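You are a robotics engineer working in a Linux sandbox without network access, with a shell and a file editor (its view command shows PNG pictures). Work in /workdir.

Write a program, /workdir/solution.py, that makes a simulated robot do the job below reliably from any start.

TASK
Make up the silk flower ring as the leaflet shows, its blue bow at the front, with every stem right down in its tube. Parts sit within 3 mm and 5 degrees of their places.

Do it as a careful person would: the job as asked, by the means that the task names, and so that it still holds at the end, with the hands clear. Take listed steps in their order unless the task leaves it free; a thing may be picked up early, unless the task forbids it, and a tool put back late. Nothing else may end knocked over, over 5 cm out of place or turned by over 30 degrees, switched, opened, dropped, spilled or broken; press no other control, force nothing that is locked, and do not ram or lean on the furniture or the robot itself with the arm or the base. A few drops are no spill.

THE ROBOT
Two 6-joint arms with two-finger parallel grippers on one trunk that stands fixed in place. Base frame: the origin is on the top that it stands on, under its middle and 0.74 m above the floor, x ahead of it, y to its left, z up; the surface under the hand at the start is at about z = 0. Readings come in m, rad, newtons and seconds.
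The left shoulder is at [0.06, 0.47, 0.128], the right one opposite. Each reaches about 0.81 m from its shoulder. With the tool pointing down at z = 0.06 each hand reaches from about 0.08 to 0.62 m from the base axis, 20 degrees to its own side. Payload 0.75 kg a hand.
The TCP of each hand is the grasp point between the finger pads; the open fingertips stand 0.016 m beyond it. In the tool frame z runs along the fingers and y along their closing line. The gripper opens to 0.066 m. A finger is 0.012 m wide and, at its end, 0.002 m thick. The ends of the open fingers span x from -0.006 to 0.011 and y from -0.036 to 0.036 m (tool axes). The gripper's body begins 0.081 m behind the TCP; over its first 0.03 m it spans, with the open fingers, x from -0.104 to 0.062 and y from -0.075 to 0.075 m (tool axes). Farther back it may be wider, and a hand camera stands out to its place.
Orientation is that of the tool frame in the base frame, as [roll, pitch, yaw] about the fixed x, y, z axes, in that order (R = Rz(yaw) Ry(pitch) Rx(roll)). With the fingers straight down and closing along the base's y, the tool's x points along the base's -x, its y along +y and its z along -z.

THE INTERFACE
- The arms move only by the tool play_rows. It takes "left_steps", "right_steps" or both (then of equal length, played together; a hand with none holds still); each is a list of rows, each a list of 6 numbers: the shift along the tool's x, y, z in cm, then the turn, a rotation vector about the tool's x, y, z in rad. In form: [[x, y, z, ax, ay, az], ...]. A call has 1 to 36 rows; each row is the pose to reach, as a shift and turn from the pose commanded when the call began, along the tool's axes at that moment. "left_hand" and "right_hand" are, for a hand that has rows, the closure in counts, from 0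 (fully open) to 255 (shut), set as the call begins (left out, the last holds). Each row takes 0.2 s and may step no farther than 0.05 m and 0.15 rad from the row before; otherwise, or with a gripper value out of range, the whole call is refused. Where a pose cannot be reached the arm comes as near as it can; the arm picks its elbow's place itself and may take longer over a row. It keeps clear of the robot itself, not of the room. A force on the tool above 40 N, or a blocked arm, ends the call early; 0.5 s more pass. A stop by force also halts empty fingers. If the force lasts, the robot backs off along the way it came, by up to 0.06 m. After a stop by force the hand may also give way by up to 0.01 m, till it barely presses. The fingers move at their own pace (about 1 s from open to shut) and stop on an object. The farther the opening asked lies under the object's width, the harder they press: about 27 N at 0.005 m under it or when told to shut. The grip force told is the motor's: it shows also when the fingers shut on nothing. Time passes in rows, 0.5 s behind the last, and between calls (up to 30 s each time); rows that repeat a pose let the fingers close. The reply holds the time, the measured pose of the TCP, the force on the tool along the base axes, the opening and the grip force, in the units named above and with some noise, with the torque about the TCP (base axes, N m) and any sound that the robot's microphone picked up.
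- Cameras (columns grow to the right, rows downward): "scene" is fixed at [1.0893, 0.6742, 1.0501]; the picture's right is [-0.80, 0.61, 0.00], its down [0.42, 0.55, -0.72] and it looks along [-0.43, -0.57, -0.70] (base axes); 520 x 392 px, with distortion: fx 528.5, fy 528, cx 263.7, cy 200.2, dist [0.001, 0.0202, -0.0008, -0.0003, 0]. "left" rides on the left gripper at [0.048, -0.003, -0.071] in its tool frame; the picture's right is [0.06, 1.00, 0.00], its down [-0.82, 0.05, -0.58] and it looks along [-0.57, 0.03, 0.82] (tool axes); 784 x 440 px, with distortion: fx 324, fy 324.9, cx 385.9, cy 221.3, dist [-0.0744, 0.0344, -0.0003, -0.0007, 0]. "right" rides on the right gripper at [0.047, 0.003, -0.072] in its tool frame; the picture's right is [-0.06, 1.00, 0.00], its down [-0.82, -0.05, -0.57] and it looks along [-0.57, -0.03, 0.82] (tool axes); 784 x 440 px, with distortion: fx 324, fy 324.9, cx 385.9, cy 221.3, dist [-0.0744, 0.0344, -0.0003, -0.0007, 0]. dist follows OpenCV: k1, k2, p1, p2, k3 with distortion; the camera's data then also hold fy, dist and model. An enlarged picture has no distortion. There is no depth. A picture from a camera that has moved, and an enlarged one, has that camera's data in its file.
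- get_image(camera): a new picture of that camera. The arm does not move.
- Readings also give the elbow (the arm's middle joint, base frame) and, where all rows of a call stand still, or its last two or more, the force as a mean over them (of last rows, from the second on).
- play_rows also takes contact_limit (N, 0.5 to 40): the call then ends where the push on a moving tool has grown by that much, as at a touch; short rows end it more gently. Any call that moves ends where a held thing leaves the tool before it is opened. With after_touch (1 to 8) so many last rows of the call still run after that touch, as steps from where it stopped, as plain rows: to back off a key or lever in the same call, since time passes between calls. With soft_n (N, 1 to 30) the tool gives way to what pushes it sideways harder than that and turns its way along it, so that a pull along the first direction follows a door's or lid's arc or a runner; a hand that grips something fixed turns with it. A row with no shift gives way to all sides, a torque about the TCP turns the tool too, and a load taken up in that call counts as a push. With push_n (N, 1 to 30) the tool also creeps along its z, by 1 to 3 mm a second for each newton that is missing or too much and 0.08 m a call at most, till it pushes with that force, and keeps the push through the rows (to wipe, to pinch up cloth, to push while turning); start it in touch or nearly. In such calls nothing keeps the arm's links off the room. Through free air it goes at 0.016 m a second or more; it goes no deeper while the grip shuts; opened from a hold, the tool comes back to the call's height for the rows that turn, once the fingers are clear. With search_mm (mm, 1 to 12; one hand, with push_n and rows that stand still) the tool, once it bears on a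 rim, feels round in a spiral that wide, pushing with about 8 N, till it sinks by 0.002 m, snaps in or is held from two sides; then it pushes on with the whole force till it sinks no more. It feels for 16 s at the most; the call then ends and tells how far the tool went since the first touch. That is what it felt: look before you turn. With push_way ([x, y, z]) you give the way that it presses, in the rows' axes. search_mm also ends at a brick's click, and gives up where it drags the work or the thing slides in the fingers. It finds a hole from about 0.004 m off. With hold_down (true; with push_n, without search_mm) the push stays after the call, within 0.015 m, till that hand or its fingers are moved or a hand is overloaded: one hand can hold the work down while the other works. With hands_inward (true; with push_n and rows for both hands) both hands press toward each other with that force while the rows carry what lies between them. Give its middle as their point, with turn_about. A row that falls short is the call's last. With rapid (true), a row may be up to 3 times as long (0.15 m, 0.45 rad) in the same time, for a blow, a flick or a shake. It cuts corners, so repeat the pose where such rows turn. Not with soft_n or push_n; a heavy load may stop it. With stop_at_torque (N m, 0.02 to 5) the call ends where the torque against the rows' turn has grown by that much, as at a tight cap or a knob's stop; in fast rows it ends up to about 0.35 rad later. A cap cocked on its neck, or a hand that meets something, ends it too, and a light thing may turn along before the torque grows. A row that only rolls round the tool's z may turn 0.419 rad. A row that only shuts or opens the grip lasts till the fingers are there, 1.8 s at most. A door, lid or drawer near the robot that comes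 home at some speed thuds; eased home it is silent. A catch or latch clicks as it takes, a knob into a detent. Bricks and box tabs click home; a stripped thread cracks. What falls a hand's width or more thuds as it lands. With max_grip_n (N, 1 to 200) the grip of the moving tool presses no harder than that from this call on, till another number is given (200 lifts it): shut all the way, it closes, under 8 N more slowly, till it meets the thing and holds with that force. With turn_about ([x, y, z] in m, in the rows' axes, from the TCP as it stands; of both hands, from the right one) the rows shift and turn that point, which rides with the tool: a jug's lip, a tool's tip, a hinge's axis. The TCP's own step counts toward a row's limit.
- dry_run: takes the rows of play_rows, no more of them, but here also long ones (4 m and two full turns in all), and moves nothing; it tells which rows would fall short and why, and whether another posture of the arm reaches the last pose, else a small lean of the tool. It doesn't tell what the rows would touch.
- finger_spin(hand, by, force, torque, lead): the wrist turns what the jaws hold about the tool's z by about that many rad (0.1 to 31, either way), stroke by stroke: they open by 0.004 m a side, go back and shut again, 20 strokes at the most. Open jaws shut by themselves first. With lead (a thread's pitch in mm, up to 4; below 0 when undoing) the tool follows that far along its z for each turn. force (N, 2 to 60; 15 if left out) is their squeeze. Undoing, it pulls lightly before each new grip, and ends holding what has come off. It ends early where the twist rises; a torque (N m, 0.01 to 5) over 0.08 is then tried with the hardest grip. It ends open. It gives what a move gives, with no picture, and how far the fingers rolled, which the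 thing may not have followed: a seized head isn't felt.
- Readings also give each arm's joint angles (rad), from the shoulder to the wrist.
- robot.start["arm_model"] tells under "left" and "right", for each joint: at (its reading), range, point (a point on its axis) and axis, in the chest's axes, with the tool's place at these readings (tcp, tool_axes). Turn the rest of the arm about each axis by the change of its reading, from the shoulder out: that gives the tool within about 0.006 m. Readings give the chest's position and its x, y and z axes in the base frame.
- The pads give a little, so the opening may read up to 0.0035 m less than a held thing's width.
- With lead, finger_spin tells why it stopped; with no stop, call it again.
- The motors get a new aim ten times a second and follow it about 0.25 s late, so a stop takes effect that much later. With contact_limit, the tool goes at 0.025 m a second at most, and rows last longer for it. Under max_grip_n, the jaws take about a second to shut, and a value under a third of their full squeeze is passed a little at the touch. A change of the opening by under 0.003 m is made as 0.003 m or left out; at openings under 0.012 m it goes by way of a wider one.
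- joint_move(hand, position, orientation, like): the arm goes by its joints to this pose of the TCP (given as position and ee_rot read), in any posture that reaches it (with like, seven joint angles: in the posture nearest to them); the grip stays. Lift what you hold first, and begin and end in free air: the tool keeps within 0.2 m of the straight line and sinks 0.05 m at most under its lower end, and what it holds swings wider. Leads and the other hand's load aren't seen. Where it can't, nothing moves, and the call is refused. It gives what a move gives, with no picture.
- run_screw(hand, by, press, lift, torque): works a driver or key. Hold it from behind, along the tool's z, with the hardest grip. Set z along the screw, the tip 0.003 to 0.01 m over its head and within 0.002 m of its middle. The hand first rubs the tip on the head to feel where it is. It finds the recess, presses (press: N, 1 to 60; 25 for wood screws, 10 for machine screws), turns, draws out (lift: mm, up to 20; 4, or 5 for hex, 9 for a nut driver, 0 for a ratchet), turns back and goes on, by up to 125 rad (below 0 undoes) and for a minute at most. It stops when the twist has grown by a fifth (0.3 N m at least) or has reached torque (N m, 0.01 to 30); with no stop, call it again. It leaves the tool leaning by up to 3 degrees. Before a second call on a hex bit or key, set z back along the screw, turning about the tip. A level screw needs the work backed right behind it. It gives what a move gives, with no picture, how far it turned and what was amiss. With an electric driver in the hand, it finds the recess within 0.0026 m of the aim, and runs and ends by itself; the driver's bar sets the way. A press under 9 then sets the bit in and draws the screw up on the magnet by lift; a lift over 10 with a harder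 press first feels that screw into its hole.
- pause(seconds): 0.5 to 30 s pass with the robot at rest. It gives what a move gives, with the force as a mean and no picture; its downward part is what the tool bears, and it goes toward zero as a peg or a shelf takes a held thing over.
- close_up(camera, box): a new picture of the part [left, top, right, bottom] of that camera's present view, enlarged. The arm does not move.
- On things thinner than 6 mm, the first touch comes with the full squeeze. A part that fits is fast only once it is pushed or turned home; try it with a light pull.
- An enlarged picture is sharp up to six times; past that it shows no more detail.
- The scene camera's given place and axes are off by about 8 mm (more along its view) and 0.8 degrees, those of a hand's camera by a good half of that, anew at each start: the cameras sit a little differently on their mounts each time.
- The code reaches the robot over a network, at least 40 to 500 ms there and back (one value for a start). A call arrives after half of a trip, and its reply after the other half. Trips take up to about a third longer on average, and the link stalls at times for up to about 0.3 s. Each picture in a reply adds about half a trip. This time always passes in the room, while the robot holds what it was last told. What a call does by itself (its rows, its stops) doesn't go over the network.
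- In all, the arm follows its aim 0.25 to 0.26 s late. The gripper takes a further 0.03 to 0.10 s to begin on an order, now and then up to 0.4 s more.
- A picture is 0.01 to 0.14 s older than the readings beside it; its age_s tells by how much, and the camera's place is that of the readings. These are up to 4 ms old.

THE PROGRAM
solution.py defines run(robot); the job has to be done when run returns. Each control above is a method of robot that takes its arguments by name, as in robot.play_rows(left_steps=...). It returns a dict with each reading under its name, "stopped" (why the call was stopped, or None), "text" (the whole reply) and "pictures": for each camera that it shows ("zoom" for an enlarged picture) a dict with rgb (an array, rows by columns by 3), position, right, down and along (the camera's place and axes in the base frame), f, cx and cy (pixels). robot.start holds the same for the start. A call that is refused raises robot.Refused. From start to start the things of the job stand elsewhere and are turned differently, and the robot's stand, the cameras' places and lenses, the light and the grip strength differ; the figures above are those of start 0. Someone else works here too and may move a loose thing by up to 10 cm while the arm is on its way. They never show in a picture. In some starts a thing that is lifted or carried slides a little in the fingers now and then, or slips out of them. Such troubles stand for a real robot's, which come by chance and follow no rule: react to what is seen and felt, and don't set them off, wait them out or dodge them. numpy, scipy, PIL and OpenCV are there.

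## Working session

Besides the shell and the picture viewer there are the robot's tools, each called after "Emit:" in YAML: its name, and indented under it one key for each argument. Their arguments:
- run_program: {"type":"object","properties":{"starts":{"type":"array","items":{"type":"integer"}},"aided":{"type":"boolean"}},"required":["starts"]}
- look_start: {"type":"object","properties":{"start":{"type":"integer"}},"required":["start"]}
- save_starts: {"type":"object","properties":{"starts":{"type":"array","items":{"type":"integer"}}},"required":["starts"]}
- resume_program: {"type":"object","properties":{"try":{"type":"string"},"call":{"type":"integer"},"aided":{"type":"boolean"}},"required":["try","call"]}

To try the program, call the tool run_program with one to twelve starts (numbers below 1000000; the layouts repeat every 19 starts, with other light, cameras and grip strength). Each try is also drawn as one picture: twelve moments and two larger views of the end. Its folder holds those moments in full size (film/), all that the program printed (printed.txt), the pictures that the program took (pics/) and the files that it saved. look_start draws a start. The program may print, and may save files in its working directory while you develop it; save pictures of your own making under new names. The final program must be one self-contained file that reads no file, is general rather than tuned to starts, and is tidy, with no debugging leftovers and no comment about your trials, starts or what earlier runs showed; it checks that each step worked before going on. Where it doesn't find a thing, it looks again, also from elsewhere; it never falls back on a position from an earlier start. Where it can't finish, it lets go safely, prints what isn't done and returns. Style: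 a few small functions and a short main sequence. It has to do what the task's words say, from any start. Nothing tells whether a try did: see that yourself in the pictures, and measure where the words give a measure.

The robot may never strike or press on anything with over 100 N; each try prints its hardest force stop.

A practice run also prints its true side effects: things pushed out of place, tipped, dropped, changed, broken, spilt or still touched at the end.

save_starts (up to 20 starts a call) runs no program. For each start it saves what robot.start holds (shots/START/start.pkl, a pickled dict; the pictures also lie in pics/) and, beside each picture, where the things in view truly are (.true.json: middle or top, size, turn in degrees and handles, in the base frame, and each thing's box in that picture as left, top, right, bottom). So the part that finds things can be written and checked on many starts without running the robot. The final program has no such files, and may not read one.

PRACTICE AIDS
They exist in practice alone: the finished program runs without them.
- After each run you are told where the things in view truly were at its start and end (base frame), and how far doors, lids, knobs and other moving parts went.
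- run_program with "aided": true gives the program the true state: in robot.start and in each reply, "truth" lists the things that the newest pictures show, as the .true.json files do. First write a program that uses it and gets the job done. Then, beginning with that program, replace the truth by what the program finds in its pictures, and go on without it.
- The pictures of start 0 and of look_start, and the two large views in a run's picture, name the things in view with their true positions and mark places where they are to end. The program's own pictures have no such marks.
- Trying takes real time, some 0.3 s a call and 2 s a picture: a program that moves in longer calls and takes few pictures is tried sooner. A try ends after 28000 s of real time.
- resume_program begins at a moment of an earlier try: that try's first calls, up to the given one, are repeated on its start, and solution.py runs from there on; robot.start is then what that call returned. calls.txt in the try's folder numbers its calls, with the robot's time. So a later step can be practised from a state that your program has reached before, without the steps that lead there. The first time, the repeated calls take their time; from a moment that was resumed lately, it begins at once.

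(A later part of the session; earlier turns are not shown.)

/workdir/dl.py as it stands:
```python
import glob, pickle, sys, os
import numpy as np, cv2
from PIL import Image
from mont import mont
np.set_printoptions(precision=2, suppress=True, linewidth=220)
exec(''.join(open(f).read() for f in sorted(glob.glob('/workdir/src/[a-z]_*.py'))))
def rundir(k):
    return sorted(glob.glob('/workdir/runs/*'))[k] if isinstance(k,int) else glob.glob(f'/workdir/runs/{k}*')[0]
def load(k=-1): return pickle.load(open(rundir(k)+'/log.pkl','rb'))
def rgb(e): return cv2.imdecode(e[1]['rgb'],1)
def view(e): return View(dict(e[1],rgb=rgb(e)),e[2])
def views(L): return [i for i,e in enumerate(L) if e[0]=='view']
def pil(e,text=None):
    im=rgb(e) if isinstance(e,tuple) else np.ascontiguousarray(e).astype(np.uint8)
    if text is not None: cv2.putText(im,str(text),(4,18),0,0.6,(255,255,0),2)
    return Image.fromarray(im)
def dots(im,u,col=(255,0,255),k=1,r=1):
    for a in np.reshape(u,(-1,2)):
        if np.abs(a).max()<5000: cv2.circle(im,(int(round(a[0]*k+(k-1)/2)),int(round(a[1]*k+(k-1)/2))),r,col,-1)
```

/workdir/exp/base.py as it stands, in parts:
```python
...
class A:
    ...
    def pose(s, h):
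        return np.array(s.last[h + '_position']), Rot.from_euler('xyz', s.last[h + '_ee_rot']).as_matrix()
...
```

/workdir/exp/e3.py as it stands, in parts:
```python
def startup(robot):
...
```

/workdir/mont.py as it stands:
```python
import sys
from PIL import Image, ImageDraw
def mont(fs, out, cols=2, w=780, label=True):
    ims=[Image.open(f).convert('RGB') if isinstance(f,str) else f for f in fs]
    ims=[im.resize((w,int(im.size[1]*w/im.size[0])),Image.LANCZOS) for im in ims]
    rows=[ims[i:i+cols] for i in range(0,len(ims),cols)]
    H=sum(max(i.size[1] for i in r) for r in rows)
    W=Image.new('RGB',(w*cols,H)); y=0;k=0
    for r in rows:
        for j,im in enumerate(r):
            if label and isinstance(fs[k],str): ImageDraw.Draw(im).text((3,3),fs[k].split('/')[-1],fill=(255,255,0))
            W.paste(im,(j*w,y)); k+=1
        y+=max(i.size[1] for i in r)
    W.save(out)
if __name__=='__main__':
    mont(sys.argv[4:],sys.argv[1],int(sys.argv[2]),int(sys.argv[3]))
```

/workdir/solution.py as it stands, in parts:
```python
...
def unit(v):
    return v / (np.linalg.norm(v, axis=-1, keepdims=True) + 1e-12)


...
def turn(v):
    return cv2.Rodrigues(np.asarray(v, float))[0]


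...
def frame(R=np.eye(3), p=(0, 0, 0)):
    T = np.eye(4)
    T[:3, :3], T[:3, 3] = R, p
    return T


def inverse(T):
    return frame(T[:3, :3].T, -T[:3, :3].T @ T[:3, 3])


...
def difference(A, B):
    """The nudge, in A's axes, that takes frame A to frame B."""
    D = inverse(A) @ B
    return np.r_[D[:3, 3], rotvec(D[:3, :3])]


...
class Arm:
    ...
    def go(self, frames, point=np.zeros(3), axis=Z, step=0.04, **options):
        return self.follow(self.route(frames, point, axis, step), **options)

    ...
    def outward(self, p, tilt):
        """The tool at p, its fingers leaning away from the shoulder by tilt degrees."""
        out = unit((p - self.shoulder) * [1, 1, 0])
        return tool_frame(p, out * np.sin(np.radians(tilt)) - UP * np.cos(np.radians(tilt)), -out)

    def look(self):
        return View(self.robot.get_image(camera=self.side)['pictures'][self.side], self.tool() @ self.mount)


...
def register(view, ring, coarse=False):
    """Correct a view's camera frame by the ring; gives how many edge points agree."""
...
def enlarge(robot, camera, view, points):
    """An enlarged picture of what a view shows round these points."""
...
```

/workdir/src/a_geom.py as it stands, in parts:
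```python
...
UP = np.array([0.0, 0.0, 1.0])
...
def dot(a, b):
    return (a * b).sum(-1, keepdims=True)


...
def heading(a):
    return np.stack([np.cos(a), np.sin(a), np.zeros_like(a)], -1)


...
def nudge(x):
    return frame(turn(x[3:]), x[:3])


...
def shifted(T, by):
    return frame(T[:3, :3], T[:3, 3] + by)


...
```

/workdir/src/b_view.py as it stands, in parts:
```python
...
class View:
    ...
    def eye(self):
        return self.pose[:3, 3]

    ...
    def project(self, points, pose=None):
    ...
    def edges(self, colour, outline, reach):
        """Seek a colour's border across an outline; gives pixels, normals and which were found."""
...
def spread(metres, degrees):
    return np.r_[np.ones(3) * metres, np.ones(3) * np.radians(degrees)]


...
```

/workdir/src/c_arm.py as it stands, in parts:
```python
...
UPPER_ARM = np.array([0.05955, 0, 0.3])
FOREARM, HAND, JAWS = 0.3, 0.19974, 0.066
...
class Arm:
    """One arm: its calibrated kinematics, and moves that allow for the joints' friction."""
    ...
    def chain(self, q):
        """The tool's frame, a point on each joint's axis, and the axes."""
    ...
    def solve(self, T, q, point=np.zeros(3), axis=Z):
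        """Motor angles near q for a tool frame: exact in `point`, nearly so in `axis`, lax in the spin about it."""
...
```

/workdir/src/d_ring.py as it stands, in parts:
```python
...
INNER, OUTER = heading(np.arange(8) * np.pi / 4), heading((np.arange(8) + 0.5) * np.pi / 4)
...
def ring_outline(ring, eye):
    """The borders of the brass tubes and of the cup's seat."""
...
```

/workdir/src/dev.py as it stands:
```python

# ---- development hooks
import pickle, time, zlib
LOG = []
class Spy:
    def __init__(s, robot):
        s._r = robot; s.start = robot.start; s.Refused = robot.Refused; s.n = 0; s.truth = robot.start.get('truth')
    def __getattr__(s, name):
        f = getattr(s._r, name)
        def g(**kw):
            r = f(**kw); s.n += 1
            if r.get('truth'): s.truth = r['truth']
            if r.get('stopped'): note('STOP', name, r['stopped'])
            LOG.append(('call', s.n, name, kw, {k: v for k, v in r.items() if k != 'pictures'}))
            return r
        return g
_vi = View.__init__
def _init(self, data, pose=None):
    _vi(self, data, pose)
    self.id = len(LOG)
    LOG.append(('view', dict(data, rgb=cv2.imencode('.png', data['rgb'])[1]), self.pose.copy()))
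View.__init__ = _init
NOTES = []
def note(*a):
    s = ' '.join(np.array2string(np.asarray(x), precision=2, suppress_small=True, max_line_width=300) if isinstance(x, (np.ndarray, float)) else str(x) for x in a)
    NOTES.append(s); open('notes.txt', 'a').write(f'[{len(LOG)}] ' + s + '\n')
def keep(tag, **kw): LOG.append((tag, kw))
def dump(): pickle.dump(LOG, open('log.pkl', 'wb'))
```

```bash
cd /workdir; cat $(ls -d runs/* | tail -1)/notes.txt | cut -c1-330
```

```text
[10] ring [440. -60.] 270
[11] err [-1.09 -0.94  1.26  4.98  1.09 -0.99] [-0.13 -6.27  6.69  5.06 -1.52  1.76]
[13] mount [ 4.98  3.1   0.54 -2.38  1.76  4.23]
[14] err [-0.41  0.43 -2.53 -5.22 -3.4  -1.88] [ 0.75  5.03 -0.91 -3.08  1.43  3.27]
[16] mount [ 4.95  3.13  0.52 -2.07  1.42  3.64]
[17] err [-0.56 -1.01  1.03 -0.26  0.02  3.54] [ 2.5  -3.72  3.26 -2.03  0.43 -0.01]
[19] mount [ 4.96  3.12  0.54 -2.14  1.79  4.15]
[20] err [-0.07  1.41  0.51 -2.43 -0.19  0.28] [-1.6   1.48 -4.57 -1.83  2.04 -1.44]
[22] mount [ 4.93  3.22  0.42 -1.67  1.42  3.49]
[22] agree 253 [ -6.64  -1.47  -2.41  23.76 -33.63  29.94]
[22] agree 235 [ -7.15   2.01   0.02  10.61 -39.61  18.11]
[22] agree 244 [ -6.81  -0.18  -2.22  22.97 -23.02  18.07]
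[22] agree 230 [ -3.1   -3.09  -5.06  31.76 -24.61  27.15]
[24] err [ 0.01  0.82 -1.02 -1.87 -1.23  0.89] [-1.11  1.04  1.93 -1.81 -1.74 -1.93]
[26] mount [ 1.78  0.75 -6.7  -0.4   0.75 -1.14]
[27] err [-0.3  -0.32  0.27 -1.13 -2.47  4.4 ] [ 0.91  0.99 -2.66  0.02  4.38 -3.53]
[29] mount [ 1.78  0.8  -6.76 -0.34  0.66 -0.93]
[30] err [ 0.22 -0.43 -1.2   5.21 -3.46  0.81] [-1.82  4.95 -3.65  8.95  2.19 -8.94]
[32] mount [ 1.8   0.8  -6.93 -0.76  0.83 -0.55]
[33] err [ 1.3  -0.89  1.93 -3.84  8.01  1.41] [ 3.08 -6.03  3.16 -0.15 -5.99  1.62]
[35] mount [ 1.77  0.78 -6.72 -0.43  0.83 -0.6 ]
[35] agree 234 [  14.25   -6.43   -3.24   -0.08 -102.31   30.54]
[35] agree 242 [  8.88 -10.93  -4.8  -32.97 -75.79  19.41]
[35] agree 241 [ 13.71  -5.31  -5.56  -1.72 -56.58   7.94]
[35] agree 235 [ 16.88   0.28  -2.79  32.68 -76.8   18.92]
[36] cal [  3.7    7.74  -8.16 -18.25  20.58  29.04  -0.13  -1.13  -5.87   8.04   0.46  29.96   9.04  -4.04 -70.65   2.84 101.86  -0.16  -0.3   -1.54   0.57   0.93   9.06   3.61  14.79] res 2.61 1.1 ring [449.06 -56.39   0.  ] [ 0.    0.   -1.65]
[37] truth [{'name': 'flower ring base', 'centre': [0.454, -0.055, 0.027], 'size': [0.25, 0.255, 0.054], 'yaw': 88.0, 'tilt': 0, 'foot_top_z': [0.0, 0.054]}]
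[45] silk daisy pick 0.01 err [-0.83 -0.15  0.25  2.96 -1.12  0.27]
[48]   width 42.3 7.8
[52] silk daisy pick 0.01 err [-0.63  0.19 -0.83  0.89 -2.89 -0.82]
[55]   width 40. 9.7
[58]   lifted 40. 9.2
[62]   truth [{'name': 'silk daisy pick', 'centre': [0.472, -0.328, 0.095], 'size': [0.044, 0.044, 0.082], 'yaw': 90.0, 'tilt': 2, 'foot_top_z': [0.053, 0.136]}] [0.47, -0.329, 0.05]
[69] silk rose pick 0.01 err [-1.45  0.05 -2.    0.63 -5.34  5.15]
[72]   width 36.8 7.5
[76] silk rose pick 0.01 err [-0.13  0.36 -0.82 -3.26 -3.87 -0.15]
[79]   width 37.1 8.5
[82]   lifted 36.8 8.4
[86]   truth [{'name': 'silk rose pick', 'centre': [0.468, -0.406, 0.096], 'size': [0.038, 0.038, 0.09], 'yaw': 90.0, 'tilt': 5, 'foot_top_z': [0.049, 0.143]}] [0.467, -0.406, 0.054]
[93] silk anemone pick 0.01 err [ -2.54   0.5   -1.97  -0.75 -11.77   2.71]
[96]   width 40. 8.
[100] silk anemone pick 0.01 err [-0.26  0.72  0.18  0.84 -1.19 -1.61]
[103]   width 40. 8.6
[106]   lifted 40. 8.6
[110]   truth [{'name': 'silk anemone pick', 'centre': [0.563, -0.325, 0.097], 'size': [0.042, 0.042, 0.085], 'yaw': 89.0, 'tilt': 5, 'foot_top_z': [0.052, 0.141]}] [0.558, -0.325, 0.052]
[117] berry sprig 0.01 err [-0.67  0.45 -0.52  0.94 -5.48 -0.89]
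[120]   width 27.8 8.5
[124] berry sprig 0.01 err [-0.38 -0.1  -0.81 -0.34  1.54  8.76]
[127]   width 27.8 7.7
[130]   lifted 27.8 7.8
[134]   truth [{'name': 'berry sprig', 'centre': [0.564, -0.405, 0.099], 'size': [0.035, 0.035, 0.092], 'yaw': 90.0, 'tilt': 6, 'foot_top_z': [0.051, 0.147]}] [0.561, -0.404, 0.055]
[141] eucalyptus sprig 0.01 err [ 0.17 -0.06 -0.2   2.6   2.27  8.56]
[144]   width 38. 8.3
[148] eucalyptus sprig 0.01 err [-1.18  0.87 -0.1  -3.22 -1.75  5.2 ]
[151]   width 38.9 7.6
[154]   lifted 38.6 9.2
[158]   truth [{'name': 'eucalyptus sprig', 'centre': [0.374, -0.406, 0.093], 'size': [0.04, 0.04, 0.089], 'yaw': 101.0, 'tilt': 7, 'foot_top_z': [0.047, 0.14]}] [0.377, -0.406, 0.054]
[158] STOP play_rows stopped in row 6 (right hand): the held thing left the tool; the commanded pose is now the measured one
```

```bash
cd /workdir; python3 -c "
from dl import *
L=load(); V=[i for i in views(L) if i>37]; print(V)
mont([pil(L[i],i) for i in (V[0],V[1])]+[pil(L[V[2+k*7+6]],V[2+k*7+6]) for k in range(5)][:4],'v/a.png',3,520)
mont([pil(rgb(L[V[2+k*7+j]])[:330,170:620],V[2+k*7+j]) for k in range(5) for j in (0,3,4,5)],'v/b.png',4,390)
"
```

```text
[38, 40, 43, 46, 49, 53, 56, 59, 61, 67, 70, 73, 77, 80, 83, 85, 91, 94, 97, 101, 104, 107, 109, 115, 118, 121, 125, 128, 131, 133, 139, 142, 145, 149, 152, 155, 157]
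```

View /workdir/v/a.png

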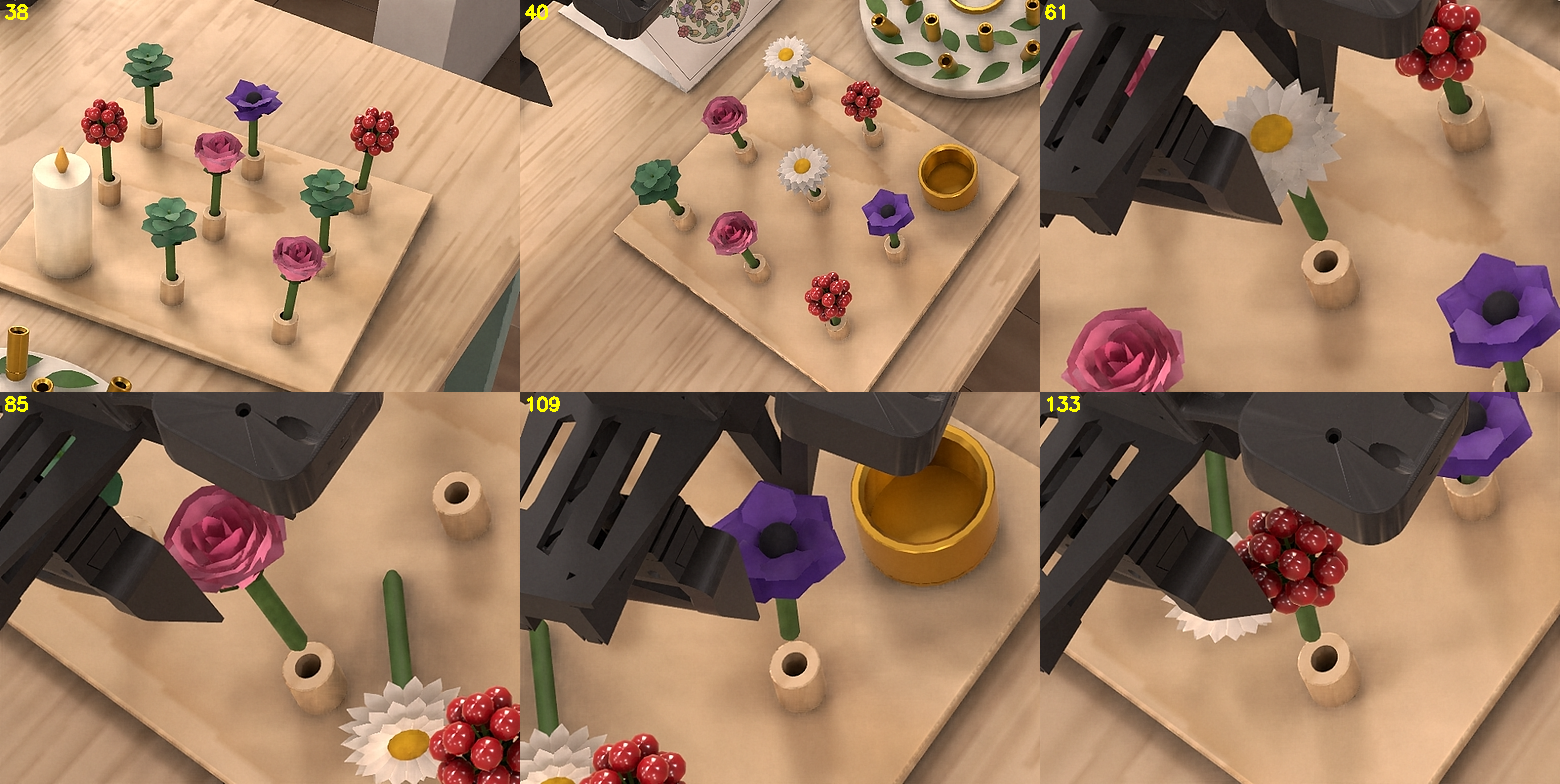

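View /workdir/v/b.png

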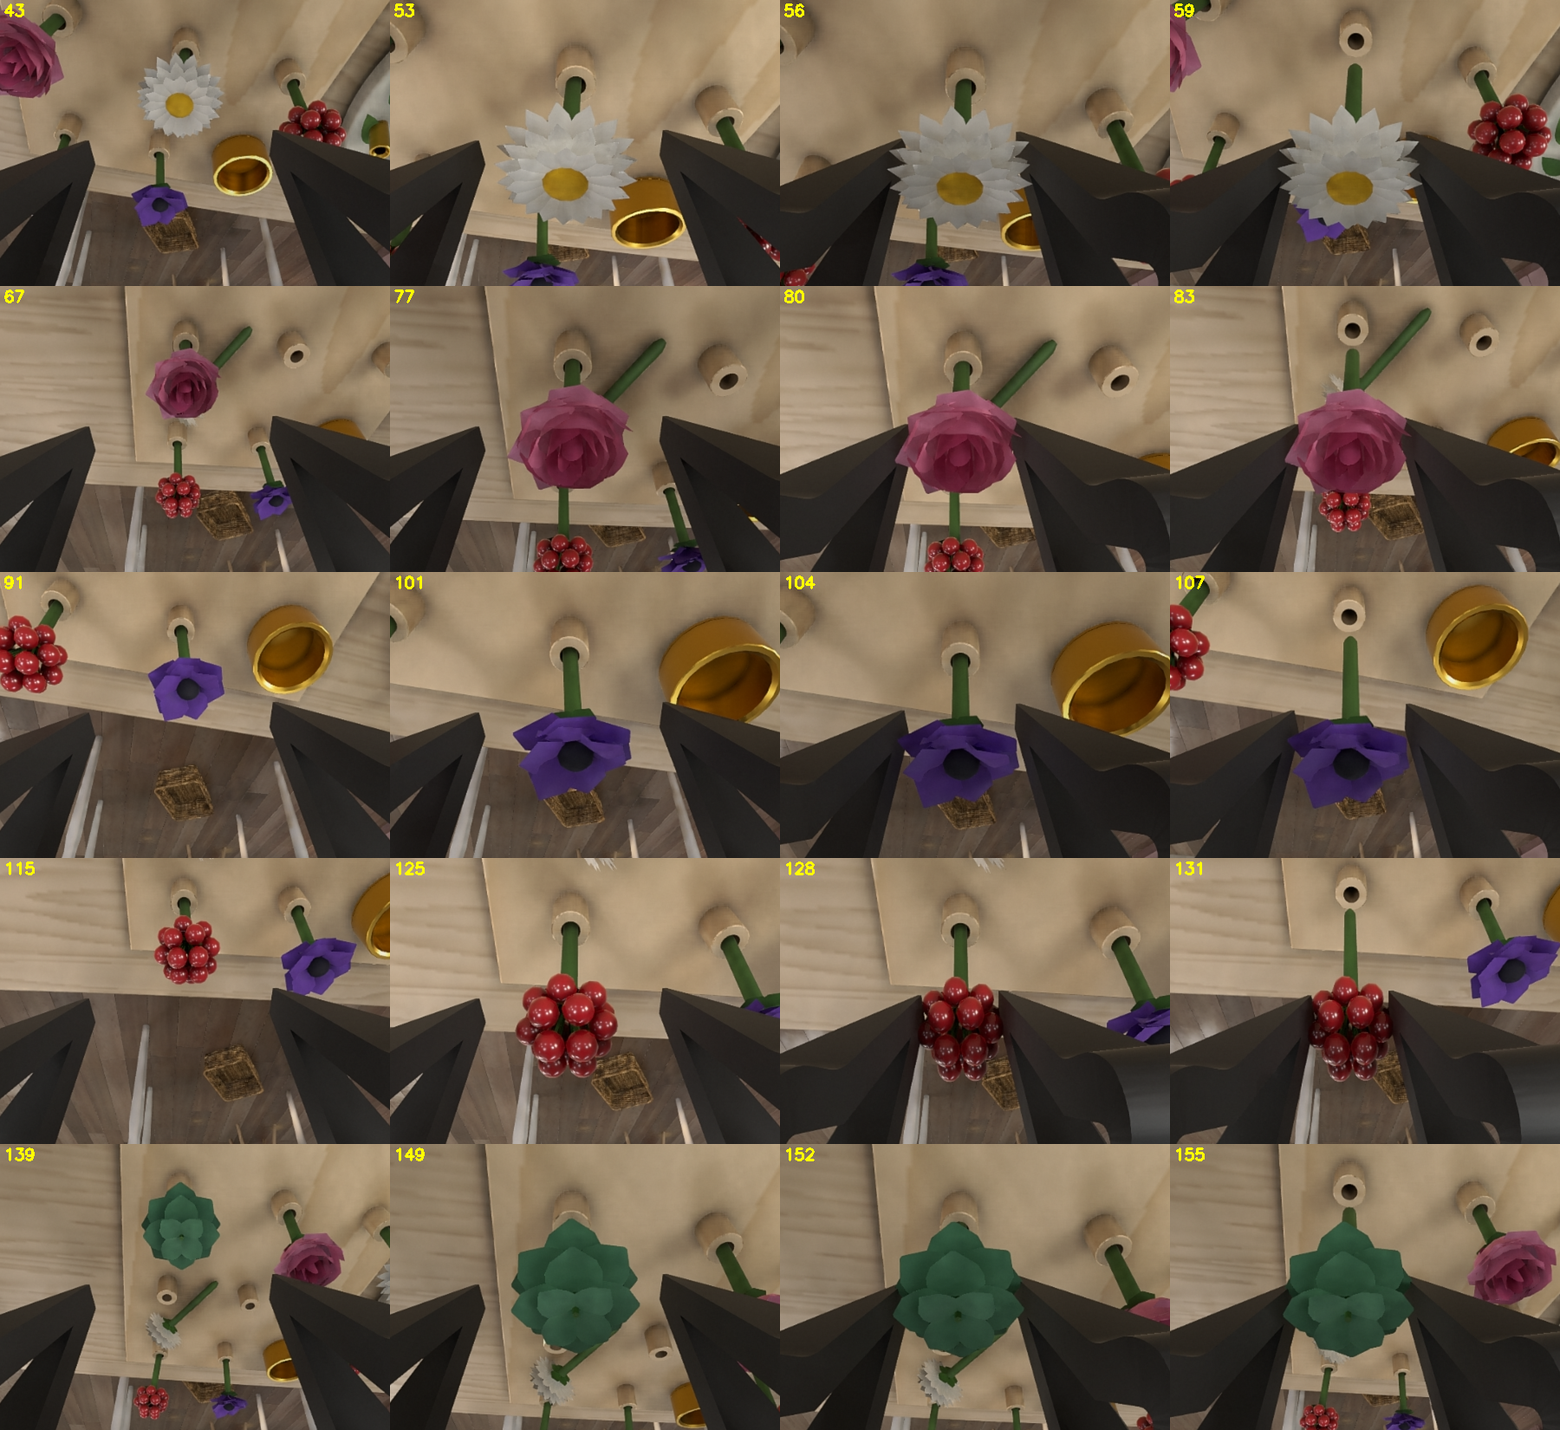

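```bash
cd /workdir; cat > exp/e5.py <<'EOF'
def run(robot):
    robot = Spy(robot)
    try:
        arms, ring, scene = startup(robot)
        keep('truth', things=robot.start['truth'])
        C = ring[:3, 3]
        for a in arms:
            s = a.sign
            for x, y, z, tilt, face in [(0.37, 0.30, 0.19, 10, 1), (0.46, 0.24, 0.17, 15, 1), (0.55, 0.30, 0.18, 20, 1), (0.54, 0.17, 0.17, 25, 1), (0.38, 0.2, 0.2, 25, 0), (0.35, 0.12, 0.21, 45, 0), (0.50, 0.08, 0.18, 20, 1), (0.42, 0.06, 0.14, 10, 0), (0.45, 0.05, 0.3, 20, 1)]:
                p = np.array([x, s * y + (0 if s > 0 else -0.09), z])
                T = a.outward(p, tilt)
                if face:
                    d = unit((p - C) * [1, 1, 0]); sp = np.arctan2(d @ T[:3, 1], d @ T[:3, 0])
                    T = T @ frame(turn(Z * np.clip(sp, -2, 2)))
                a.go([T]); v = a.look(); p0 = v.pose
                n = register(v, ring, True); note(a.side, p, 'agree', n, difference(p0, v.pose) * 1000, a.q)
                keep('sight', side=a.side, q=a.q, T=inverse(ring) @ v.pose, n=n, id=v.id, goal=a.goal)
            a.go([a.park])
        c = enlarge(robot, 'scene', scene, C + np.array([[x, y, z] for x, z in ((-.15, 0), (-0.3, 0.26)) for y in (-.2, .2)]))
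    finally:
        dump()
EOF
cat src/[a-d]_*.py src/dev.py exp/e3.py exp/e5.py > solution.py
```

```text
(no output)
```

Emit:
run_program:
  starts: [3,9,13]
  aided: true

```text
start 3: the program ran to its end; ended at 96 s after 63 calls; force stops 0; side effects: none; picture: runs/008_start3/film.png
truly, at the start (base frame, m): flower ring base middle [0.454, -0.055, 0.027], turned 88.0 degrees; silk daisy pick middle [0.47, -0.329, 0.05], turned 90.0 degrees; silk rose pick middle [0.556, 0.183, 0.054], turned 96.0 degrees; silk anemone pick middle [0.446, 0.325, 0.052], turned 96.0 degrees; silk rose pick middle [0.467, -0.406, 0.054], turned 90.0 degrees; silk daisy pick middle [0.379, -0.251, 0.05], turned 90.0 degrees; silk rose pick middle [0.455, 0.251, 0.054], turned 96.0 degrees; silk anemone pick middle [0.558, -0.325, 0.052], turned 90.0 degrees; silk rose pick middle [0.38, -0.329, 0.054], turned 90.0 degrees; eucalyptus sprig middle [0.463, 0.17, 0.054], turned 96.0 degrees; berry sprig middle [0.561, -0.404, 0.055], turned 90.0 degrees; eucalyptus sprig middle [0.377, -0.406, 0.054], turned 90.0 degrees; berry sprig middle [0.539, 0.338, 0.055], turned 96.0 degrees; eucalyptus sprig middle [0.356, 0.316, 0.054], turned 96.0 degrees; berry sprig middle [0.469, -0.251, 0.055], turned 90.0 degrees; eucalyptus sprig middle [0.544, 0.258, 0.054], turned 96.0 degrees
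truly, at the end (base frame, m): flower ring base middle [0.454, -0.055, 0.027], turned 88.0 degrees; silk daisy pick middle [0.47, -0.329, 0.05], turned 90.0 degrees; silk rose pick middle [0.556, 0.183, 0.054], turned 96.0 degrees; silk anemone pick middle [0.446, 0.325, 0.052], turned 96.0 degrees; silk rose pick middle [0.467, -0.406, 0.054], turned 90.0 degrees; silk daisy pick middle [0.379, -0.251, 0.05], turned 90.0 degrees; silk rose pick middle [0.455, 0.251, 0.054], turned 96.0 degrees; silk anemone pick middle [0.558, -0.325, 0.052], turned 90.0 degrees; silk rose pick middle [0.38, -0.329, 0.054], turned 90.0 degrees; eucalyptus sprig middle [0.463, 0.17, 0.054], turned 96.0 degrees; berry sprig middle [0.561, -0.404, 0.055], turned 90.0 degrees; eucalyptus sprig middle [0.377, -0.406, 0.054], turned 90.0 degrees; berry sprig middle [0.539, 0.338, 0.055], turned 96.0 degrees; eucalyptus sprig middle [0.356, 0.316, 0.054], turned 96.0 degrees; berry sprig middle [0.469, -0.251, 0.055], turned 90.0 degrees; eucalyptus sprig middle [0.544, 0.258, 0.054], turned 96.0 degrees

start 9: the program ran to its end; ended at 94 s after 63 calls; force stops 0; side effects: none; picture: runs/008_start9/film.png
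truly, at the start (base frame, m): flower ring base middle [0.5, -0.05, 0.027], turned 82.0 degrees; silk daisy pick middle [0.47, -0.356, 0.05], turned 96.0 degrees; silk rose pick middle [0.554, 0.17, 0.054], turned 89.0 degrees; silk anemone pick middle [0.462, 0.325, 0.052], turned 89.0 degrees; silk rose pick middle [0.475, -0.432, 0.054], turned 96.0 degrees; silk daisy pick middle [0.372, -0.287, 0.05], turned 96.0 degrees; silk rose pick middle [0.462, 0.25, 0.054], turned 89.0 degrees; silk anemone pick middle [0.557, -0.342, 0.052], turned 96.0 degrees; silk rose pick middle [0.381, -0.365, 0.054], turned 96.0 degrees; eucalyptus sprig middle [0.46, 0.169, 0.054], turned 89.0 degrees; berry sprig middle [0.569, -0.421, 0.055], turned 96.0 degrees; eucalyptus sprig middle [0.386, -0.442, 0.054], turned 96.0 degrees; berry sprig middle [0.556, 0.326, 0.055], turned 89.0 degrees; eucalyptus sprig middle [0.372, 0.326, 0.054], turned 89.0 degrees; berry sprig middle [0.462, -0.278, 0.055], turned 96.0 degrees; eucalyptus sprig middle [0.551, 0.246, 0.054], turned 89.0 degrees
truly, at the end (base frame, m): flower ring base middle [0.5, -0.05, 0.027], turned 82.0 degrees; silk daisy pick middle [0.47, -0.356, 0.05], turned 96.0 degrees; silk rose pick middle [0.554, 0.17, 0.054], turned 89.0 degrees; silk anemone pick middle [0.462, 0.325, 0.052], turned 89.0 degrees; silk rose pick middle [0.475, -0.432, 0.054], turned 96.0 degrees; silk daisy pick middle [0.372, -0.287, 0.05], turned 96.0 degrees; silk rose pick middle [0.462, 0.25, 0.054], turned 89.0 degrees; silk anemone pick middle [0.557, -0.342, 0.052], turned 96.0 degrees; silk rose pick middle [0.381, -0.365, 0.054], turned 96.0 degrees; eucalyptus sprig middle [0.46, 0.169, 0.054], turned 89.0 degrees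; berry sprig middle [0.569, -0.421, 0.055], turned 96.0 degrees; eucalyptus sprig middle [0.386, -0.442, 0.054], turned 96.0 degrees; berry sprig middle [0.556, 0.326, 0.055], turned 89.0 degrees; eucalyptus sprig middle [0.372, 0.326, 0.054], turned 89.0 degrees; berry sprig middle [0.462, -0.278, 0.055], turned 96.0 degrees; eucalyptus sprig middle [0.551, 0.246, 0.054], turned 89.0 degrees

start 13: the program ran to its end; ended at 116 s after 63 calls; force stops 0; side effects: none; picture: runs/008_start13/film.png
truly, at the start (base frame, m): flower ring base middle [0.456, -0.059, 0.027], turned 89.0 degrees; silk daisy pick middle [0.472, -0.342, 0.05], turned 94.0 degrees; silk rose pick middle [0.563, 0.183, 0.054], turned 99.0 degrees; silk anemone pick middle [0.447, 0.321, 0.052], turned 99.0 degrees; silk rose pick middle [0.475, -0.419, 0.054], turned 94.0 degrees; silk daisy pick middle [0.376, -0.271, 0.05], turned 94.0 degrees; silk rose pick middle [0.459, 0.248, 0.054], turned 99.0 degrees; silk anemone pick middle [0.56, -0.332, 0.052], turned 94.0 degrees; silk rose pick middle [0.382, -0.349, 0.054], turned 94.0 degrees; eucalyptus sprig middle [0.47, 0.167, 0.054], turned 99.0 degrees; berry sprig middle [0.568, -0.41, 0.055], turned 94.0 degrees; eucalyptus sprig middle [0.385, -0.426, 0.054], turned 94.0 degrees; berry sprig middle [0.539, 0.338, 0.055], turned 99.0 degrees; eucalyptus sprig middle [0.358, 0.308, 0.054], turned 99.0 degrees; berry sprig middle [0.466, -0.265, 0.055], turned 94.0 degrees; eucalyptus sprig middle [0.547, 0.258, 0.054], turned 99.0 degrees
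truly, at the end (base frame, m): flower ring base middle [0.456, -0.059, 0.027], turned 89.0 degrees; silk daisy pick middle [0.472, -0.342, 0.05], turned 94.0 degrees; silk rose pick middle [0.563, 0.183, 0.054], turned 99.0 degrees; silk anemone pick middle [0.447, 0.321, 0.052], turned 99.0 degrees; silk rose pick middle [0.475, -0.419, 0.054], turned 94.0 degrees; silk daisy pick middle [0.376, -0.271, 0.05], turned 94.0 degrees; silk rose pick middle [0.459, 0.248, 0.054], turned 99.0 degrees; silk anemone pick middle [0.56, -0.332, 0.052], turned 94.0 degrees; silk rose pick middle [0.382, -0.349, 0.054], turned 94.0 degrees; eucalyptus sprig middle [0.47, 0.167, 0.054], turned 99.0 degrees; berry sprig middle [0.568, -0.41, 0.055], turned 94.0 degrees; eucalyptus sprig middle [0.385, -0.426, 0.054], turned 94.0 degrees; berry sprig middle [0.539, 0.338, 0.055], turned 99.0 degrees; eucalyptus sprig middle [0.358, 0.308, 0.054], turned 99.0 degrees; berry sprig middle [0.466, -0.265, 0.055], turned 94.0 degrees; eucalyptus sprig middle [0.547, 0.258, 0.054], turned 99.0 degrees
```

```bash
cd /workdir; for d in $(ls -d runs/* | tail -3); do grep -v "err\|mount" $d/notes.txt | grep "cal\|left\|right" | cut -c1-200 | awk 'NR%2==1'; done
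```

```text
[36] cal [-15.92   4.79  -6.45  22.84 -22.26  68.63   0.61  -0.88  -5.91  -0.74   0.81  -6.27  -0.68   1.36  13.33 -10.1   45.41  -0.1    0.13  -0.52   0.61   0.65   7.13  -0.68  15.39] res 2.22 0.86 
[45] left [0.46 0.24 0.17] agree 253 [-1.49 -0.59  1.62 -1.29 -4.36 -3.4 ] [-0.51  0.18  1.56 -0.02  1.17  1.01]
[53] left [0.54 0.17 0.17] agree 225 [ 0.84  1.81 -0.28  2.34 -9.41 -4.28] [-0.54  0.43  1.22 -0.02  1.08  1.31]
[61] left [0.35 0.12 0.21] agree 255 [-0.86 -0.13  0.27  3.43  0.71  0.4 ] [-0.86 -0.12  1.97 -0.02  0.54 -0.07]
[69] left [0.42 0.06 0.14] agree 216 [-0.44  0.51 -0.61  0.64  0.44 -2.83] [-0.83  0.55  1.06 -0.02  1.38 -0.07]
[78] right [ 0.37 -0.39  0.19] agree 260 [ 1.16 -0.48  0.79 -1.06 -0.86  0.74] [ 0.26 -0.23  1.95 -0.01  1.25 -1.12]
[86] right [ 0.55 -0.39  0.18] agree 232 [ 1.58 -0.45  1.03  0.42  2.38  0.86] [ 0.17  0.25  1.45 -0.01  1.11 -1.73]
[94] right [ 0.38 -0.29  0.2 ] agree 205 [ 0.52 -0.42 -0.    0.14 -1.08  0.76] [ 0.52 -0.24  1.98 -0.02  0.97 -0.05]
[102] right [ 0.5  -0.17  0.18] agree 235 [ 1.61 -0.14  0.97 -0.52 -0.36  1.77] [ 0.61  0.38  1.25 -0.01  1.18 -1.42]
[110] right [ 0.45 -0.14  0.3 ] agree 234 [ 2.26 -1.58 -1.1  -2.17 -3.15  0.79] [ 0.71  0.36  0.87 -0.02  1.57 -0.88]
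[36] cal [  7.86   7.07  -7.55 -20.63  20.86  33.39  -0.14  -1.06  -7.57   7.67   0.52  29.27  10.75  -9.26 -69.94   4.78 100.64   0.52  -0.97  -0.8   -0.77   0.92  10.52   4.9   15.82] res 2.03 0.9 r
[45] left [0.46 0.24 0.17] agree 247 [-1.49  0.62 -0.06  1.   -0.03 -1.3 ] [-0.53  0.18  1.56  0.02  1.13  1.06]
[53] left [0.54 0.17 0.17] agree 248 [-1.05  0.38 -0.43  0.05 -3.95 -4.79] [-0.57  0.44  1.21  0.02  1.04  1.37]
[61] left [0.35 0.12 0.21] agree 236 [-0.34  0.32 -0.05  0.54 -0.75 -0.06] [-0.89 -0.12  1.97  0.02  0.49 -0.03]
[69] left [0.42 0.06 0.14] agree 216 [-0.24 -0.2   0.24  1.38  0.26 -2.33] [-0.86  0.56  1.05  0.02  1.34 -0.03]
[78] right [ 0.37 -0.39  0.19] agree 237 [ 2.16  1.23  1.05 -2.77  1.93 -1.13] [ 0.22 -0.25  1.97  0.07  1.23 -1.19]
[86] right [ 0.55 -0.39  0.18] agree 232 [ 1.07  1.08 -0.34 -4.32  1.84  0.89] [ 0.13  0.23  1.47  0.07  1.09 -1.79]
[94] right [ 0.38 -0.29  0.2 ] agree 182 [ 1.58 -1.46  0.18 -2.68 -0.93 -1.99] [ 0.48 -0.25  2.    0.07  0.96 -0.1 ]
[102] right [ 0.5  -0.17  0.18] agree 220 [-0.54  0.82  0.09 -2.09  6.01  1.4 ] [ 0.57  0.36  1.26  0.07  1.16 -1.49]
[110] right [ 0.45 -0.14  0.3 ] agree 229 [ 0.87 -0.88 -1.22 -4.93  2.37  0.36] [ 0.67  0.33  0.91  0.07  1.54 -0.99]
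[36] cal [ -5.55   0.99  -4.43   6.46   6.83  54.02   0.32  -0.1  -10.32  -0.68   0.72  24.04  -0.67   0.16 -54.58  -9.81  22.98   0.35   0.25  -2.01  -0.72   0.38   3.02  -2.47  -6.15] res 2.99 1.31 
[45] left [0.46 0.24 0.17] agree 221 [-3.32  0.42 -1.28  0.05  0.07 -1.24] [-0.52  0.19  1.55 -0.01  1.14  0.89]
[53] left [0.54 0.17 0.17] agree 250 [-2.03  1.63 -0.99  3.07 -0.8   1.11] [-0.56  0.44  1.21  0.    1.05  1.18]
[61] left [0.35 0.12 0.21] agree 247 [-1.65 -0.14 -0.5   0.73  4.16  6.11] [-0.88 -0.12  1.97  0.    0.51 -0.07]
[69] left [0.42 0.06 0.14] agree 219 [-1.54 -0.66 -0.   -2.46  8.29 -3.59] [-0.84  0.56  1.05 -0.01  1.35 -0.04]
[78] right [ 0.37 -0.39  0.19] agree 259 [ 1.    1.33 -0.34 -1.54 -0.75 -0.49] [ 0.23 -0.23  1.96  0.05  1.25 -0.99]
[86] right [ 0.55 -0.39  0.18] agree 259 [ 1.33 -0.41  0.5  -4.58 -0.12  0.63] [ 0.14  0.24  1.45  0.05  1.1  -1.59]
[94] right [ 0.38 -0.29  0.2 ] agree 165 [ 0.79 -0.64  0.21 -4.42 -1.37  0.97] [ 0.49 -0.24  1.99  0.05  0.97 -0.02]
[102] right [ 0.5  -0.17  0.18] agree 217 [ 0.73 -0.48  0.3  -3.77  2.3   0.19] [ 0.58  0.37  1.26  0.05  1.17 -1.06]
[110] right [ 0.45 -0.14  0.3 ] agree 203 [ 0.16 -2.4  -1.78 -8.9   1.27  0.15] [ 0.68  0.35  0.89  0.06  1.56 -0.45]
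```

```bash
cd /workdir; cat > an1.py <<'EOF'
from dl import *
import itertools
def data(run):
    L=load(run); cal=[e[1] for e in L if e[0]=='cal'][0]; T=[t for t in [e[1] for e in L if e[0]=='truth'][0]['things'] if 'ring' in t['name']][0]
    S=cal['S']+[(e[1]['side'],e[1]['q'],e[1]['T']) for e in L if e[0]=='sight']
    yaw=np.radians(T['yaw']-90); ring=frame(turn(UP*yaw),np.array(T['centre'])*[1,1,0]-heading(yaw)*float(sys.argv[1]))
    return L,cal,S,ring
def arm(side):
    a=Arm.__new__(Arm); a.side=side; a.sign=1 if side=='left' else -1; a.shoulder=np.array([0.06,0.47*a.sign,0.128]); a.fix=np.eye(4); return a
G={'off':(6,0.05),'sag':(2,0.003),'mrot':(3,0.01),'mpos':(3,0.005),'len':(3,0.005),'bpos':(3,0.005),'brot':(2,0.01),'gain':(6,0.02),'sagw':(1,0.05),'twist':(4,0.01),'side':(1,0.005)}
def fkx(a,q,P):
    g=lambda k:P.get(k,np.zeros(G[k][0]))
    l=a.load(q); qq=q*(1+g('gain'))+g('off')+np.r_[0,g('sag')*l,0,0,0]
    if 'sagw' in P: T,at,ax=a.chain(q); qq[4]+=g('sagw')[0]*np.cross(T[:3,2]*0.6-T[:3,0]*0.1,-UP)@ax[4]
    tw=g('twist')
    R=turn(np.r_[g('brot'),0])@turn(Z*qq[0])@turn(X*tw[0])@turn(Y*qq[1]); p=a.shoulder+g('bpos')+R@(UPPER_ARM+Z*g('len')[0]+Y*g('side')[0]); R=R@turn(Z*tw[1])@turn(Y*qq[2])@turn(X*tw[2]); p=p+R[:,2]*(FOREARM+g('len')[1])
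    R=R@turn(Z*qq[3])@turn(Y*qq[4])@turn(X*tw[3])@turn(Z*qq[5]); p=p+R[:,2]*(HAND+g('len')[2])
    return frame(R,p)@nudge(np.r_[g('mpos'),g('mrot')])
if __name__=='__main__':
  D=[data(r) for r in ('008_start3','008_start9','008_start13')]
  for keys in [('off','mrot'),('off','mrot','sag'),('off','mrot','mpos'),('off','mrot','len'),('off','mrot','bpos'),('off','mrot','gain'),('off','mrot','sag','mpos'),('off','mrot','sag','mpos','bpos','brot'),('off','mrot','sag','mpos','gain'),tuple(G)]:
    out=[];xs=[]
    for L,cal,S,ring in D:
        for k,side in enumerate(('left','right')):
            a=arm(side); sl=np.concatenate([[G[k][1]]*G[k][0] for k in keys]); idx=np.cumsum([G[k][0] for k in keys])
            def res(x):
                P=dict(zip(keys,np.split(x[:-3],idx[:-1]))); W=shifted(ring,[x[-3],x[-2],0])@frame(turn(Z*x[-1]))
                return np.concatenate([difference(fkx(a,q,P)@cal['mount'][k],W@T)/spread(0.0003,0.06) for s,q,T in S if s==side]+[x/np.r_[sl,0.0003,0.0003,0.005]])
            f=least_squares(res,np.zeros(len(sl)+3),x_scale=np.r_[sl,0.0003,0.0003,0.005]); out.append(np.sqrt((f.fun[:78]**2).mean())); xs.append(f.x*1000)
    print(keys,np.array(out))
    if len(keys) in(4,) or keys[-1]=='gain' and len(keys)==3: print(np.array(xs).round(1))
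EOF
python3 an1.py 0.0025
```

```text
('off', 'mrot') [2.76 1.76 2.57 2.14 2.   1.91]
('off', 'mrot', 'sag') [2.75 1.75 2.44 2.09 1.93 1.91]
('off', 'mrot', 'mpos') [2.52 1.64 2.2  2.06 1.92 1.51]
('off', 'mrot', 'len') [2.47 1.71 2.23 2.04 1.92 1.62]
('off', 'mrot', 'bpos') [2.73 1.58 2.39 2.03 1.99 1.67]
('off', 'mrot', 'gain') [2.62 1.6  2.28 1.97 1.9  1.73]
[[  4.2  10.2 -22.  -19.6  27.3  36.8   3.5   0.9   1.5  -6.3   1.7   0.9 -12.2  -0.2  -1.8   0.2  -0.3   3.2]
 [ 31.2  14.9 -13.8 -67.3   4.4  88.3   0.4  -2.6   3.5  -6.6  -1.7  -0.5   7.    2.1  -1.4  -0.6  -0.7  11.6]
 [ -5.2   4.3 -20.8   6.4  13.5  62.8   1.5  -1.4   2.5  -5.9   8.4   5.5   4.8   0.3  -0.8  -0.2   0.2  -4.8]
 [ 25.7   8.3  -9.9 -52.2  -9.8  16.6   1.1  -2.4   0.7  -7.    0.9   0.9   5.    2.6  -1.9  -0.3  -0.3   4.4]
 [-17.4   5.3   3.1  24.9 -16.3  67.8   3.3  -2.7   2.7  -1.   -2.5  -5.3  16.   -3.1   0.9   0.4  -0.3 -14.6]
 [  0.5   2.    4.9  14.6 -10.3  40.9   0.5  -0.4   1.6  -4.6  -3.7  -3.3 -13.1   0.3  -1.3   0.5   0.6  -4.2]]
('off', 'mrot', 'sag', 'mpos') [2.48 1.63 2.19 1.99 1.88 1.47]
[[  8.8  17.8 -11.9 -19.7  22.4  36.9   3.   -0.7   1.5  -0.4  -1.9  -0.8   0.7  -2.5   0.6  -0.8   1.9]
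 [ 27.3   9.6 -22.8 -66.7  10.4  88.7   1.   -3.2   3.5   0.2   2.5  -0.8  -0.7   1.5  -0.6  -0.8  12. ]
 [ -1.4  10.8  -7.9   6.2   7.1  64.7   1.4  -2.7   2.6   0.1  -0.7  -0.4   1.1  -2.9   0.1  -0.   -7.6]
 [ 21.5   1.2 -28.3 -52.   -4.6  17.5   1.5  -3.    0.7   0.5   6.   -0.9  -0.4   1.2  -0.4  -0.4   4.2]
 [-17.1   4.2   9.6  24.3 -17.3  68.8   2.8  -3.1   2.8   0.2  -4.4  -0.2   0.6   0.5   0.6  -0.7 -15.6]
 [ -3.4  -8.  -14.   13.7  -4.4  44.5   0.6  -0.7   1.8   0.4   4.2  -1.2   0.8   2.4   0.3   0.4  -8.3]]
('off', 'mrot', 'sag', 'mpos', 'bpos', 'brot') [2.38 1.43 2.   1.73 1.8  1.16]
('off', 'mrot', 'sag', 'mpos', 'gain') [2.33 1.55 2.07 1.87 1.79 1.42]
('off', 'sag', 'mrot', 'mpos', 'len', 'bpos', 'brot', 'gain', 'sagw', 'twist', 'side') [2.1  1.34 1.74 1.47 1.67 1.09]
```

```bash
cd /workdir; cat > an2.py <<'EOF'
sys_argv=None
from an1 import *
import dl
def setgeo(g):
    dl.TUBE_RADIUS=g[0]; dl.DECK=g[1]; dl.SEAT_RADII=(g[2],g[3]); dl.SEAT_TOP=g[4]
    dl.MOUTHS=np.r_[INNER*g[5]+UP*g[6],OUTER*g[7]+UP*g[8]]; dl.AXES=np.r_[np.tile(UP,(8,1)),OUTER*np.sin(g[9])+UP*np.cos(g[9])]
g0=np.array([.0072,.02,.0278,.0325,.0264,.0728,.05,.113,.0508,np.radians(22)])
if not os.path.exists('an2.pkl'):
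    D=[]
    for r in ('008_start3','008_start9','008_start13'):
        L,cal,S,ring=data(r); V=views(L); ids=[i for i in V if L[i][1].get('fy') and L[i][1]['rgb'].size and L[i][1]['f']==324 and i>10]; print(len(ids),len(S))
        obs=[]
        for i,(s,q,T) in zip(ids,S):
            v=view(L[i]); v.pose=T; o=ring_outline(np.eye(4),v.eye); px,n,ok=v.edges('brass',o,2); e=dot(v.project(o[0])-px,n)[:,0]; ok&=np.abs(e)<1.2
            v.rgb=None; v.masks={}; obs.append((s,q,v,px,n,ok))
        D.append((cal['mount'],ring,obs))
    pickle.dump(D,open('an2.pkl','wb'))
D=pickle.load(open('an2.pkl','rb'))
# linearise every picture in (camera nudge, geometry)
lin=[]
for mount,ring,obs in D:
    o=[]
    for s,q,v,px,n,ok in obs:
        def f(x,g): setgeo(g); return dot(v.project(dl.ring_outline(np.eye(4),v.eye)[0],v.pose@nudge(x))-px,n)[ok,0]
        r=f(np.zeros(6),g0); J=np.stack([f(np.eye(6)[i]*1e-5,g0)-r for i in range(6)]+[f(np.zeros(6),g0+np.eye(10)[i]*1e-6)*10-r*10 for i in range(10)],1)*1e5
        w=1/np.sqrt(1+(r/0.5)**2); Q,R=np.linalg.qr(np.c_[J,r]*w[:,None]/1.0); o.append((s,q,v.pose,R))
    lin.append((mount,ring,o))
def fit(keys,freegeo):
    sl=np.concatenate([[G[k][1]]*G[k][0] for k in keys]); idx=np.cumsum([G[k][0] for k in keys]); n=len(sl); per=2*n+3
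    sc=np.r_[np.tile(np.r_[sl,sl,0.0003,0.0003,0.005],3),np.array([1,1,1,1,1,1,1,1,.3,30])*(0.002 if freegeo else 1e-7)]
    def part(x,d,detail=False):
        mount,ring,o=lin[d]; y=x[d*per:][:per]; W=shifted(ring,[y[-3],y[-2],0])@frame(turn(Z*y[-1])); out=[]
        for s,q,T,R in o:
            k=int(s=='right'); P=dict(zip(keys,np.split(y[k*n:][:n],idx[:-1]))); e=difference(T,inverse(W)@fkx(arm(s),q,P)@mount[k])
            if detail:
                e0=-np.linalg.solve(R[:6,:6],R[:6,6:]@np.r_[x[-10:],1]); c=inverse(T)[:3,3]; out.append(np.r_[(e-e0)[:3]+np.cross((e-e0)[3:],c),(e-e0)[3:]]*1000)
            else: out.append((R@np.r_[e,x[-10:],1])[:16])
        return np.array(out) if detail else np.concatenate(out)
    x=np.zeros(len(sc))
    for it in range(3):
        r=[part(x,d) for d in range(3)]; m=len(r[0]); J=np.zeros((3*m,len(x)))
        for d in range(3):
            for i in list(range(d*per,d*per+per))+list(range(3*per,3*per+10)):
                y=x.copy(); y[i]+=sc[i]*1e-3; J[d*m:d*m+m,i]=(part(y,d)-r[d])*1e3
        r=np.concatenate(r); x-=sc*np.linalg.solve(J.T@J+np.eye(len(x)),J.T@r+x/sc)
    E=np.concatenate([part(x,d,True) for d in range(3)])
    print(keys,freegeo,'cost',round(sum((part(x,d)**2).sum() for d in range(3))),round(((x/sc)**2).sum()),np.sqrt((E**2).mean(0)))
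    if freegeo: print('   geo',(g0+x[-10:])*np.r_[[1000]*9,57.3])
    return x[:-10].reshape(3,per)
fit(('off','mrot'),0)
for keys in [('off','mrot'),('off','mrot','sag'),('off','mrot','sag','mpos'),('off','mrot','sag','mpos','len'),('off','mrot','sag','mpos','gain'),('off','mrot','sag','mpos','bpos','brot'),('off','mrot','sag','mpos','twist','side')]:
    x=fit(keys,1)
    if len(keys)==4: print((x*1000).round(1))
EOF
time python3 an2.py 0.0025
```

```text
26 26
26 26
26 26
('off', 'mrot') 0 cost 2823 120 [0.35 0.38 0.95 3.92 3.92 2.18]
('off', 'mrot') 1 cost 1827 168 [0.34 0.47 0.82 3.68 2.71 2.03]
   geo [  7.26  21.31  27.92  32.91  27.5   73.28  51.33 113.77  52.14  21.99]
('off', 'mrot', 'sag') 1 cost 1660 179 [0.32 0.43 0.84 3.79 2.6  1.9 ]
   geo [  7.26  20.52  27.92  32.89  26.69  73.26  50.54 113.72  51.33  21.92]
('off', 'mrot', 'sag', 'mpos') 1 cost 1282 125 [0.27 0.3  0.62 3.21 2.7  2.03]
   geo [  7.25  20.35  27.84  32.78  26.56  73.08  50.38 113.43  51.13  22.02]
[[  9.5   6.6  -9.3 -20.5  22.7  35.1   4.2   0.2   1.4  -0.3  -0.7  -1.    0.2   0.2  22.4   9.9 -26.8 -63.3  12.5  88.3   0.8  -0.1   3.5  -0.2   3.3  -0.8   0.2   1.2   0.2  -1.1   5.4]
 [  1.5  -3.    5.1   3.6   5.5  61.9   4.3  -1.8   2.5   0.1  -0.9  -1.    0.4   0.5  19.4  -1.9 -19.2 -50.   -6.3  18.3   2.2  -0.2   0.7   0.4   4.2  -1.1   0.4   1.1   0.1   0.1  -0.8]
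 [-11.8   2.5   7.4  24.  -17.7  66.1   1.2  -2.3   2.6   0.3  -3.6  -0.5  -0.8  -0.2  -5.9  -1.6  -8.9  13.5  -5.7  40.3  -0.8   2.5   1.6   0.1   1.4  -1.2  -0.2   0.8   2.8   0.2  -6.9]]
('off', 'mrot', 'sag', 'mpos', 'len') 1 cost 1103 108 [0.26 0.28 0.51 3.12 2.46 2.08]
   geo [  7.25  21.04  27.83  32.77  27.24  73.06  51.05 113.42  51.8   22.1 ]
('off', 'mrot', 'sag', 'mpos', 'gain') 1 cost 964 85 [0.23 0.27 0.52 2.94 2.42 2.26]
   geo [  7.24  20.78  27.79  32.71  26.97  72.95  50.76 113.24  51.49  22.11]
('off', 'mrot', 'sag', 'mpos', 'bpos', 'brot') 1 cost 958 27 [0.24 0.26 0.53 2.6  1.86 1.57]
   geo [  7.24  20.37  27.8   32.73  26.57  72.98  50.36 113.27  51.11  22.01]
('off', 'mrot', 'sag', 'mpos', 'twist', 'side') 1 cost 1150 97 [0.26 0.33 0.63 3.28 2.23 1.96]
   geo [  7.24  20.3   27.83  32.75  26.51  73.03  50.32 113.36  51.07  22.02]
real	0m25.912s
user	0m28.301s
sys	0m0.204s
```

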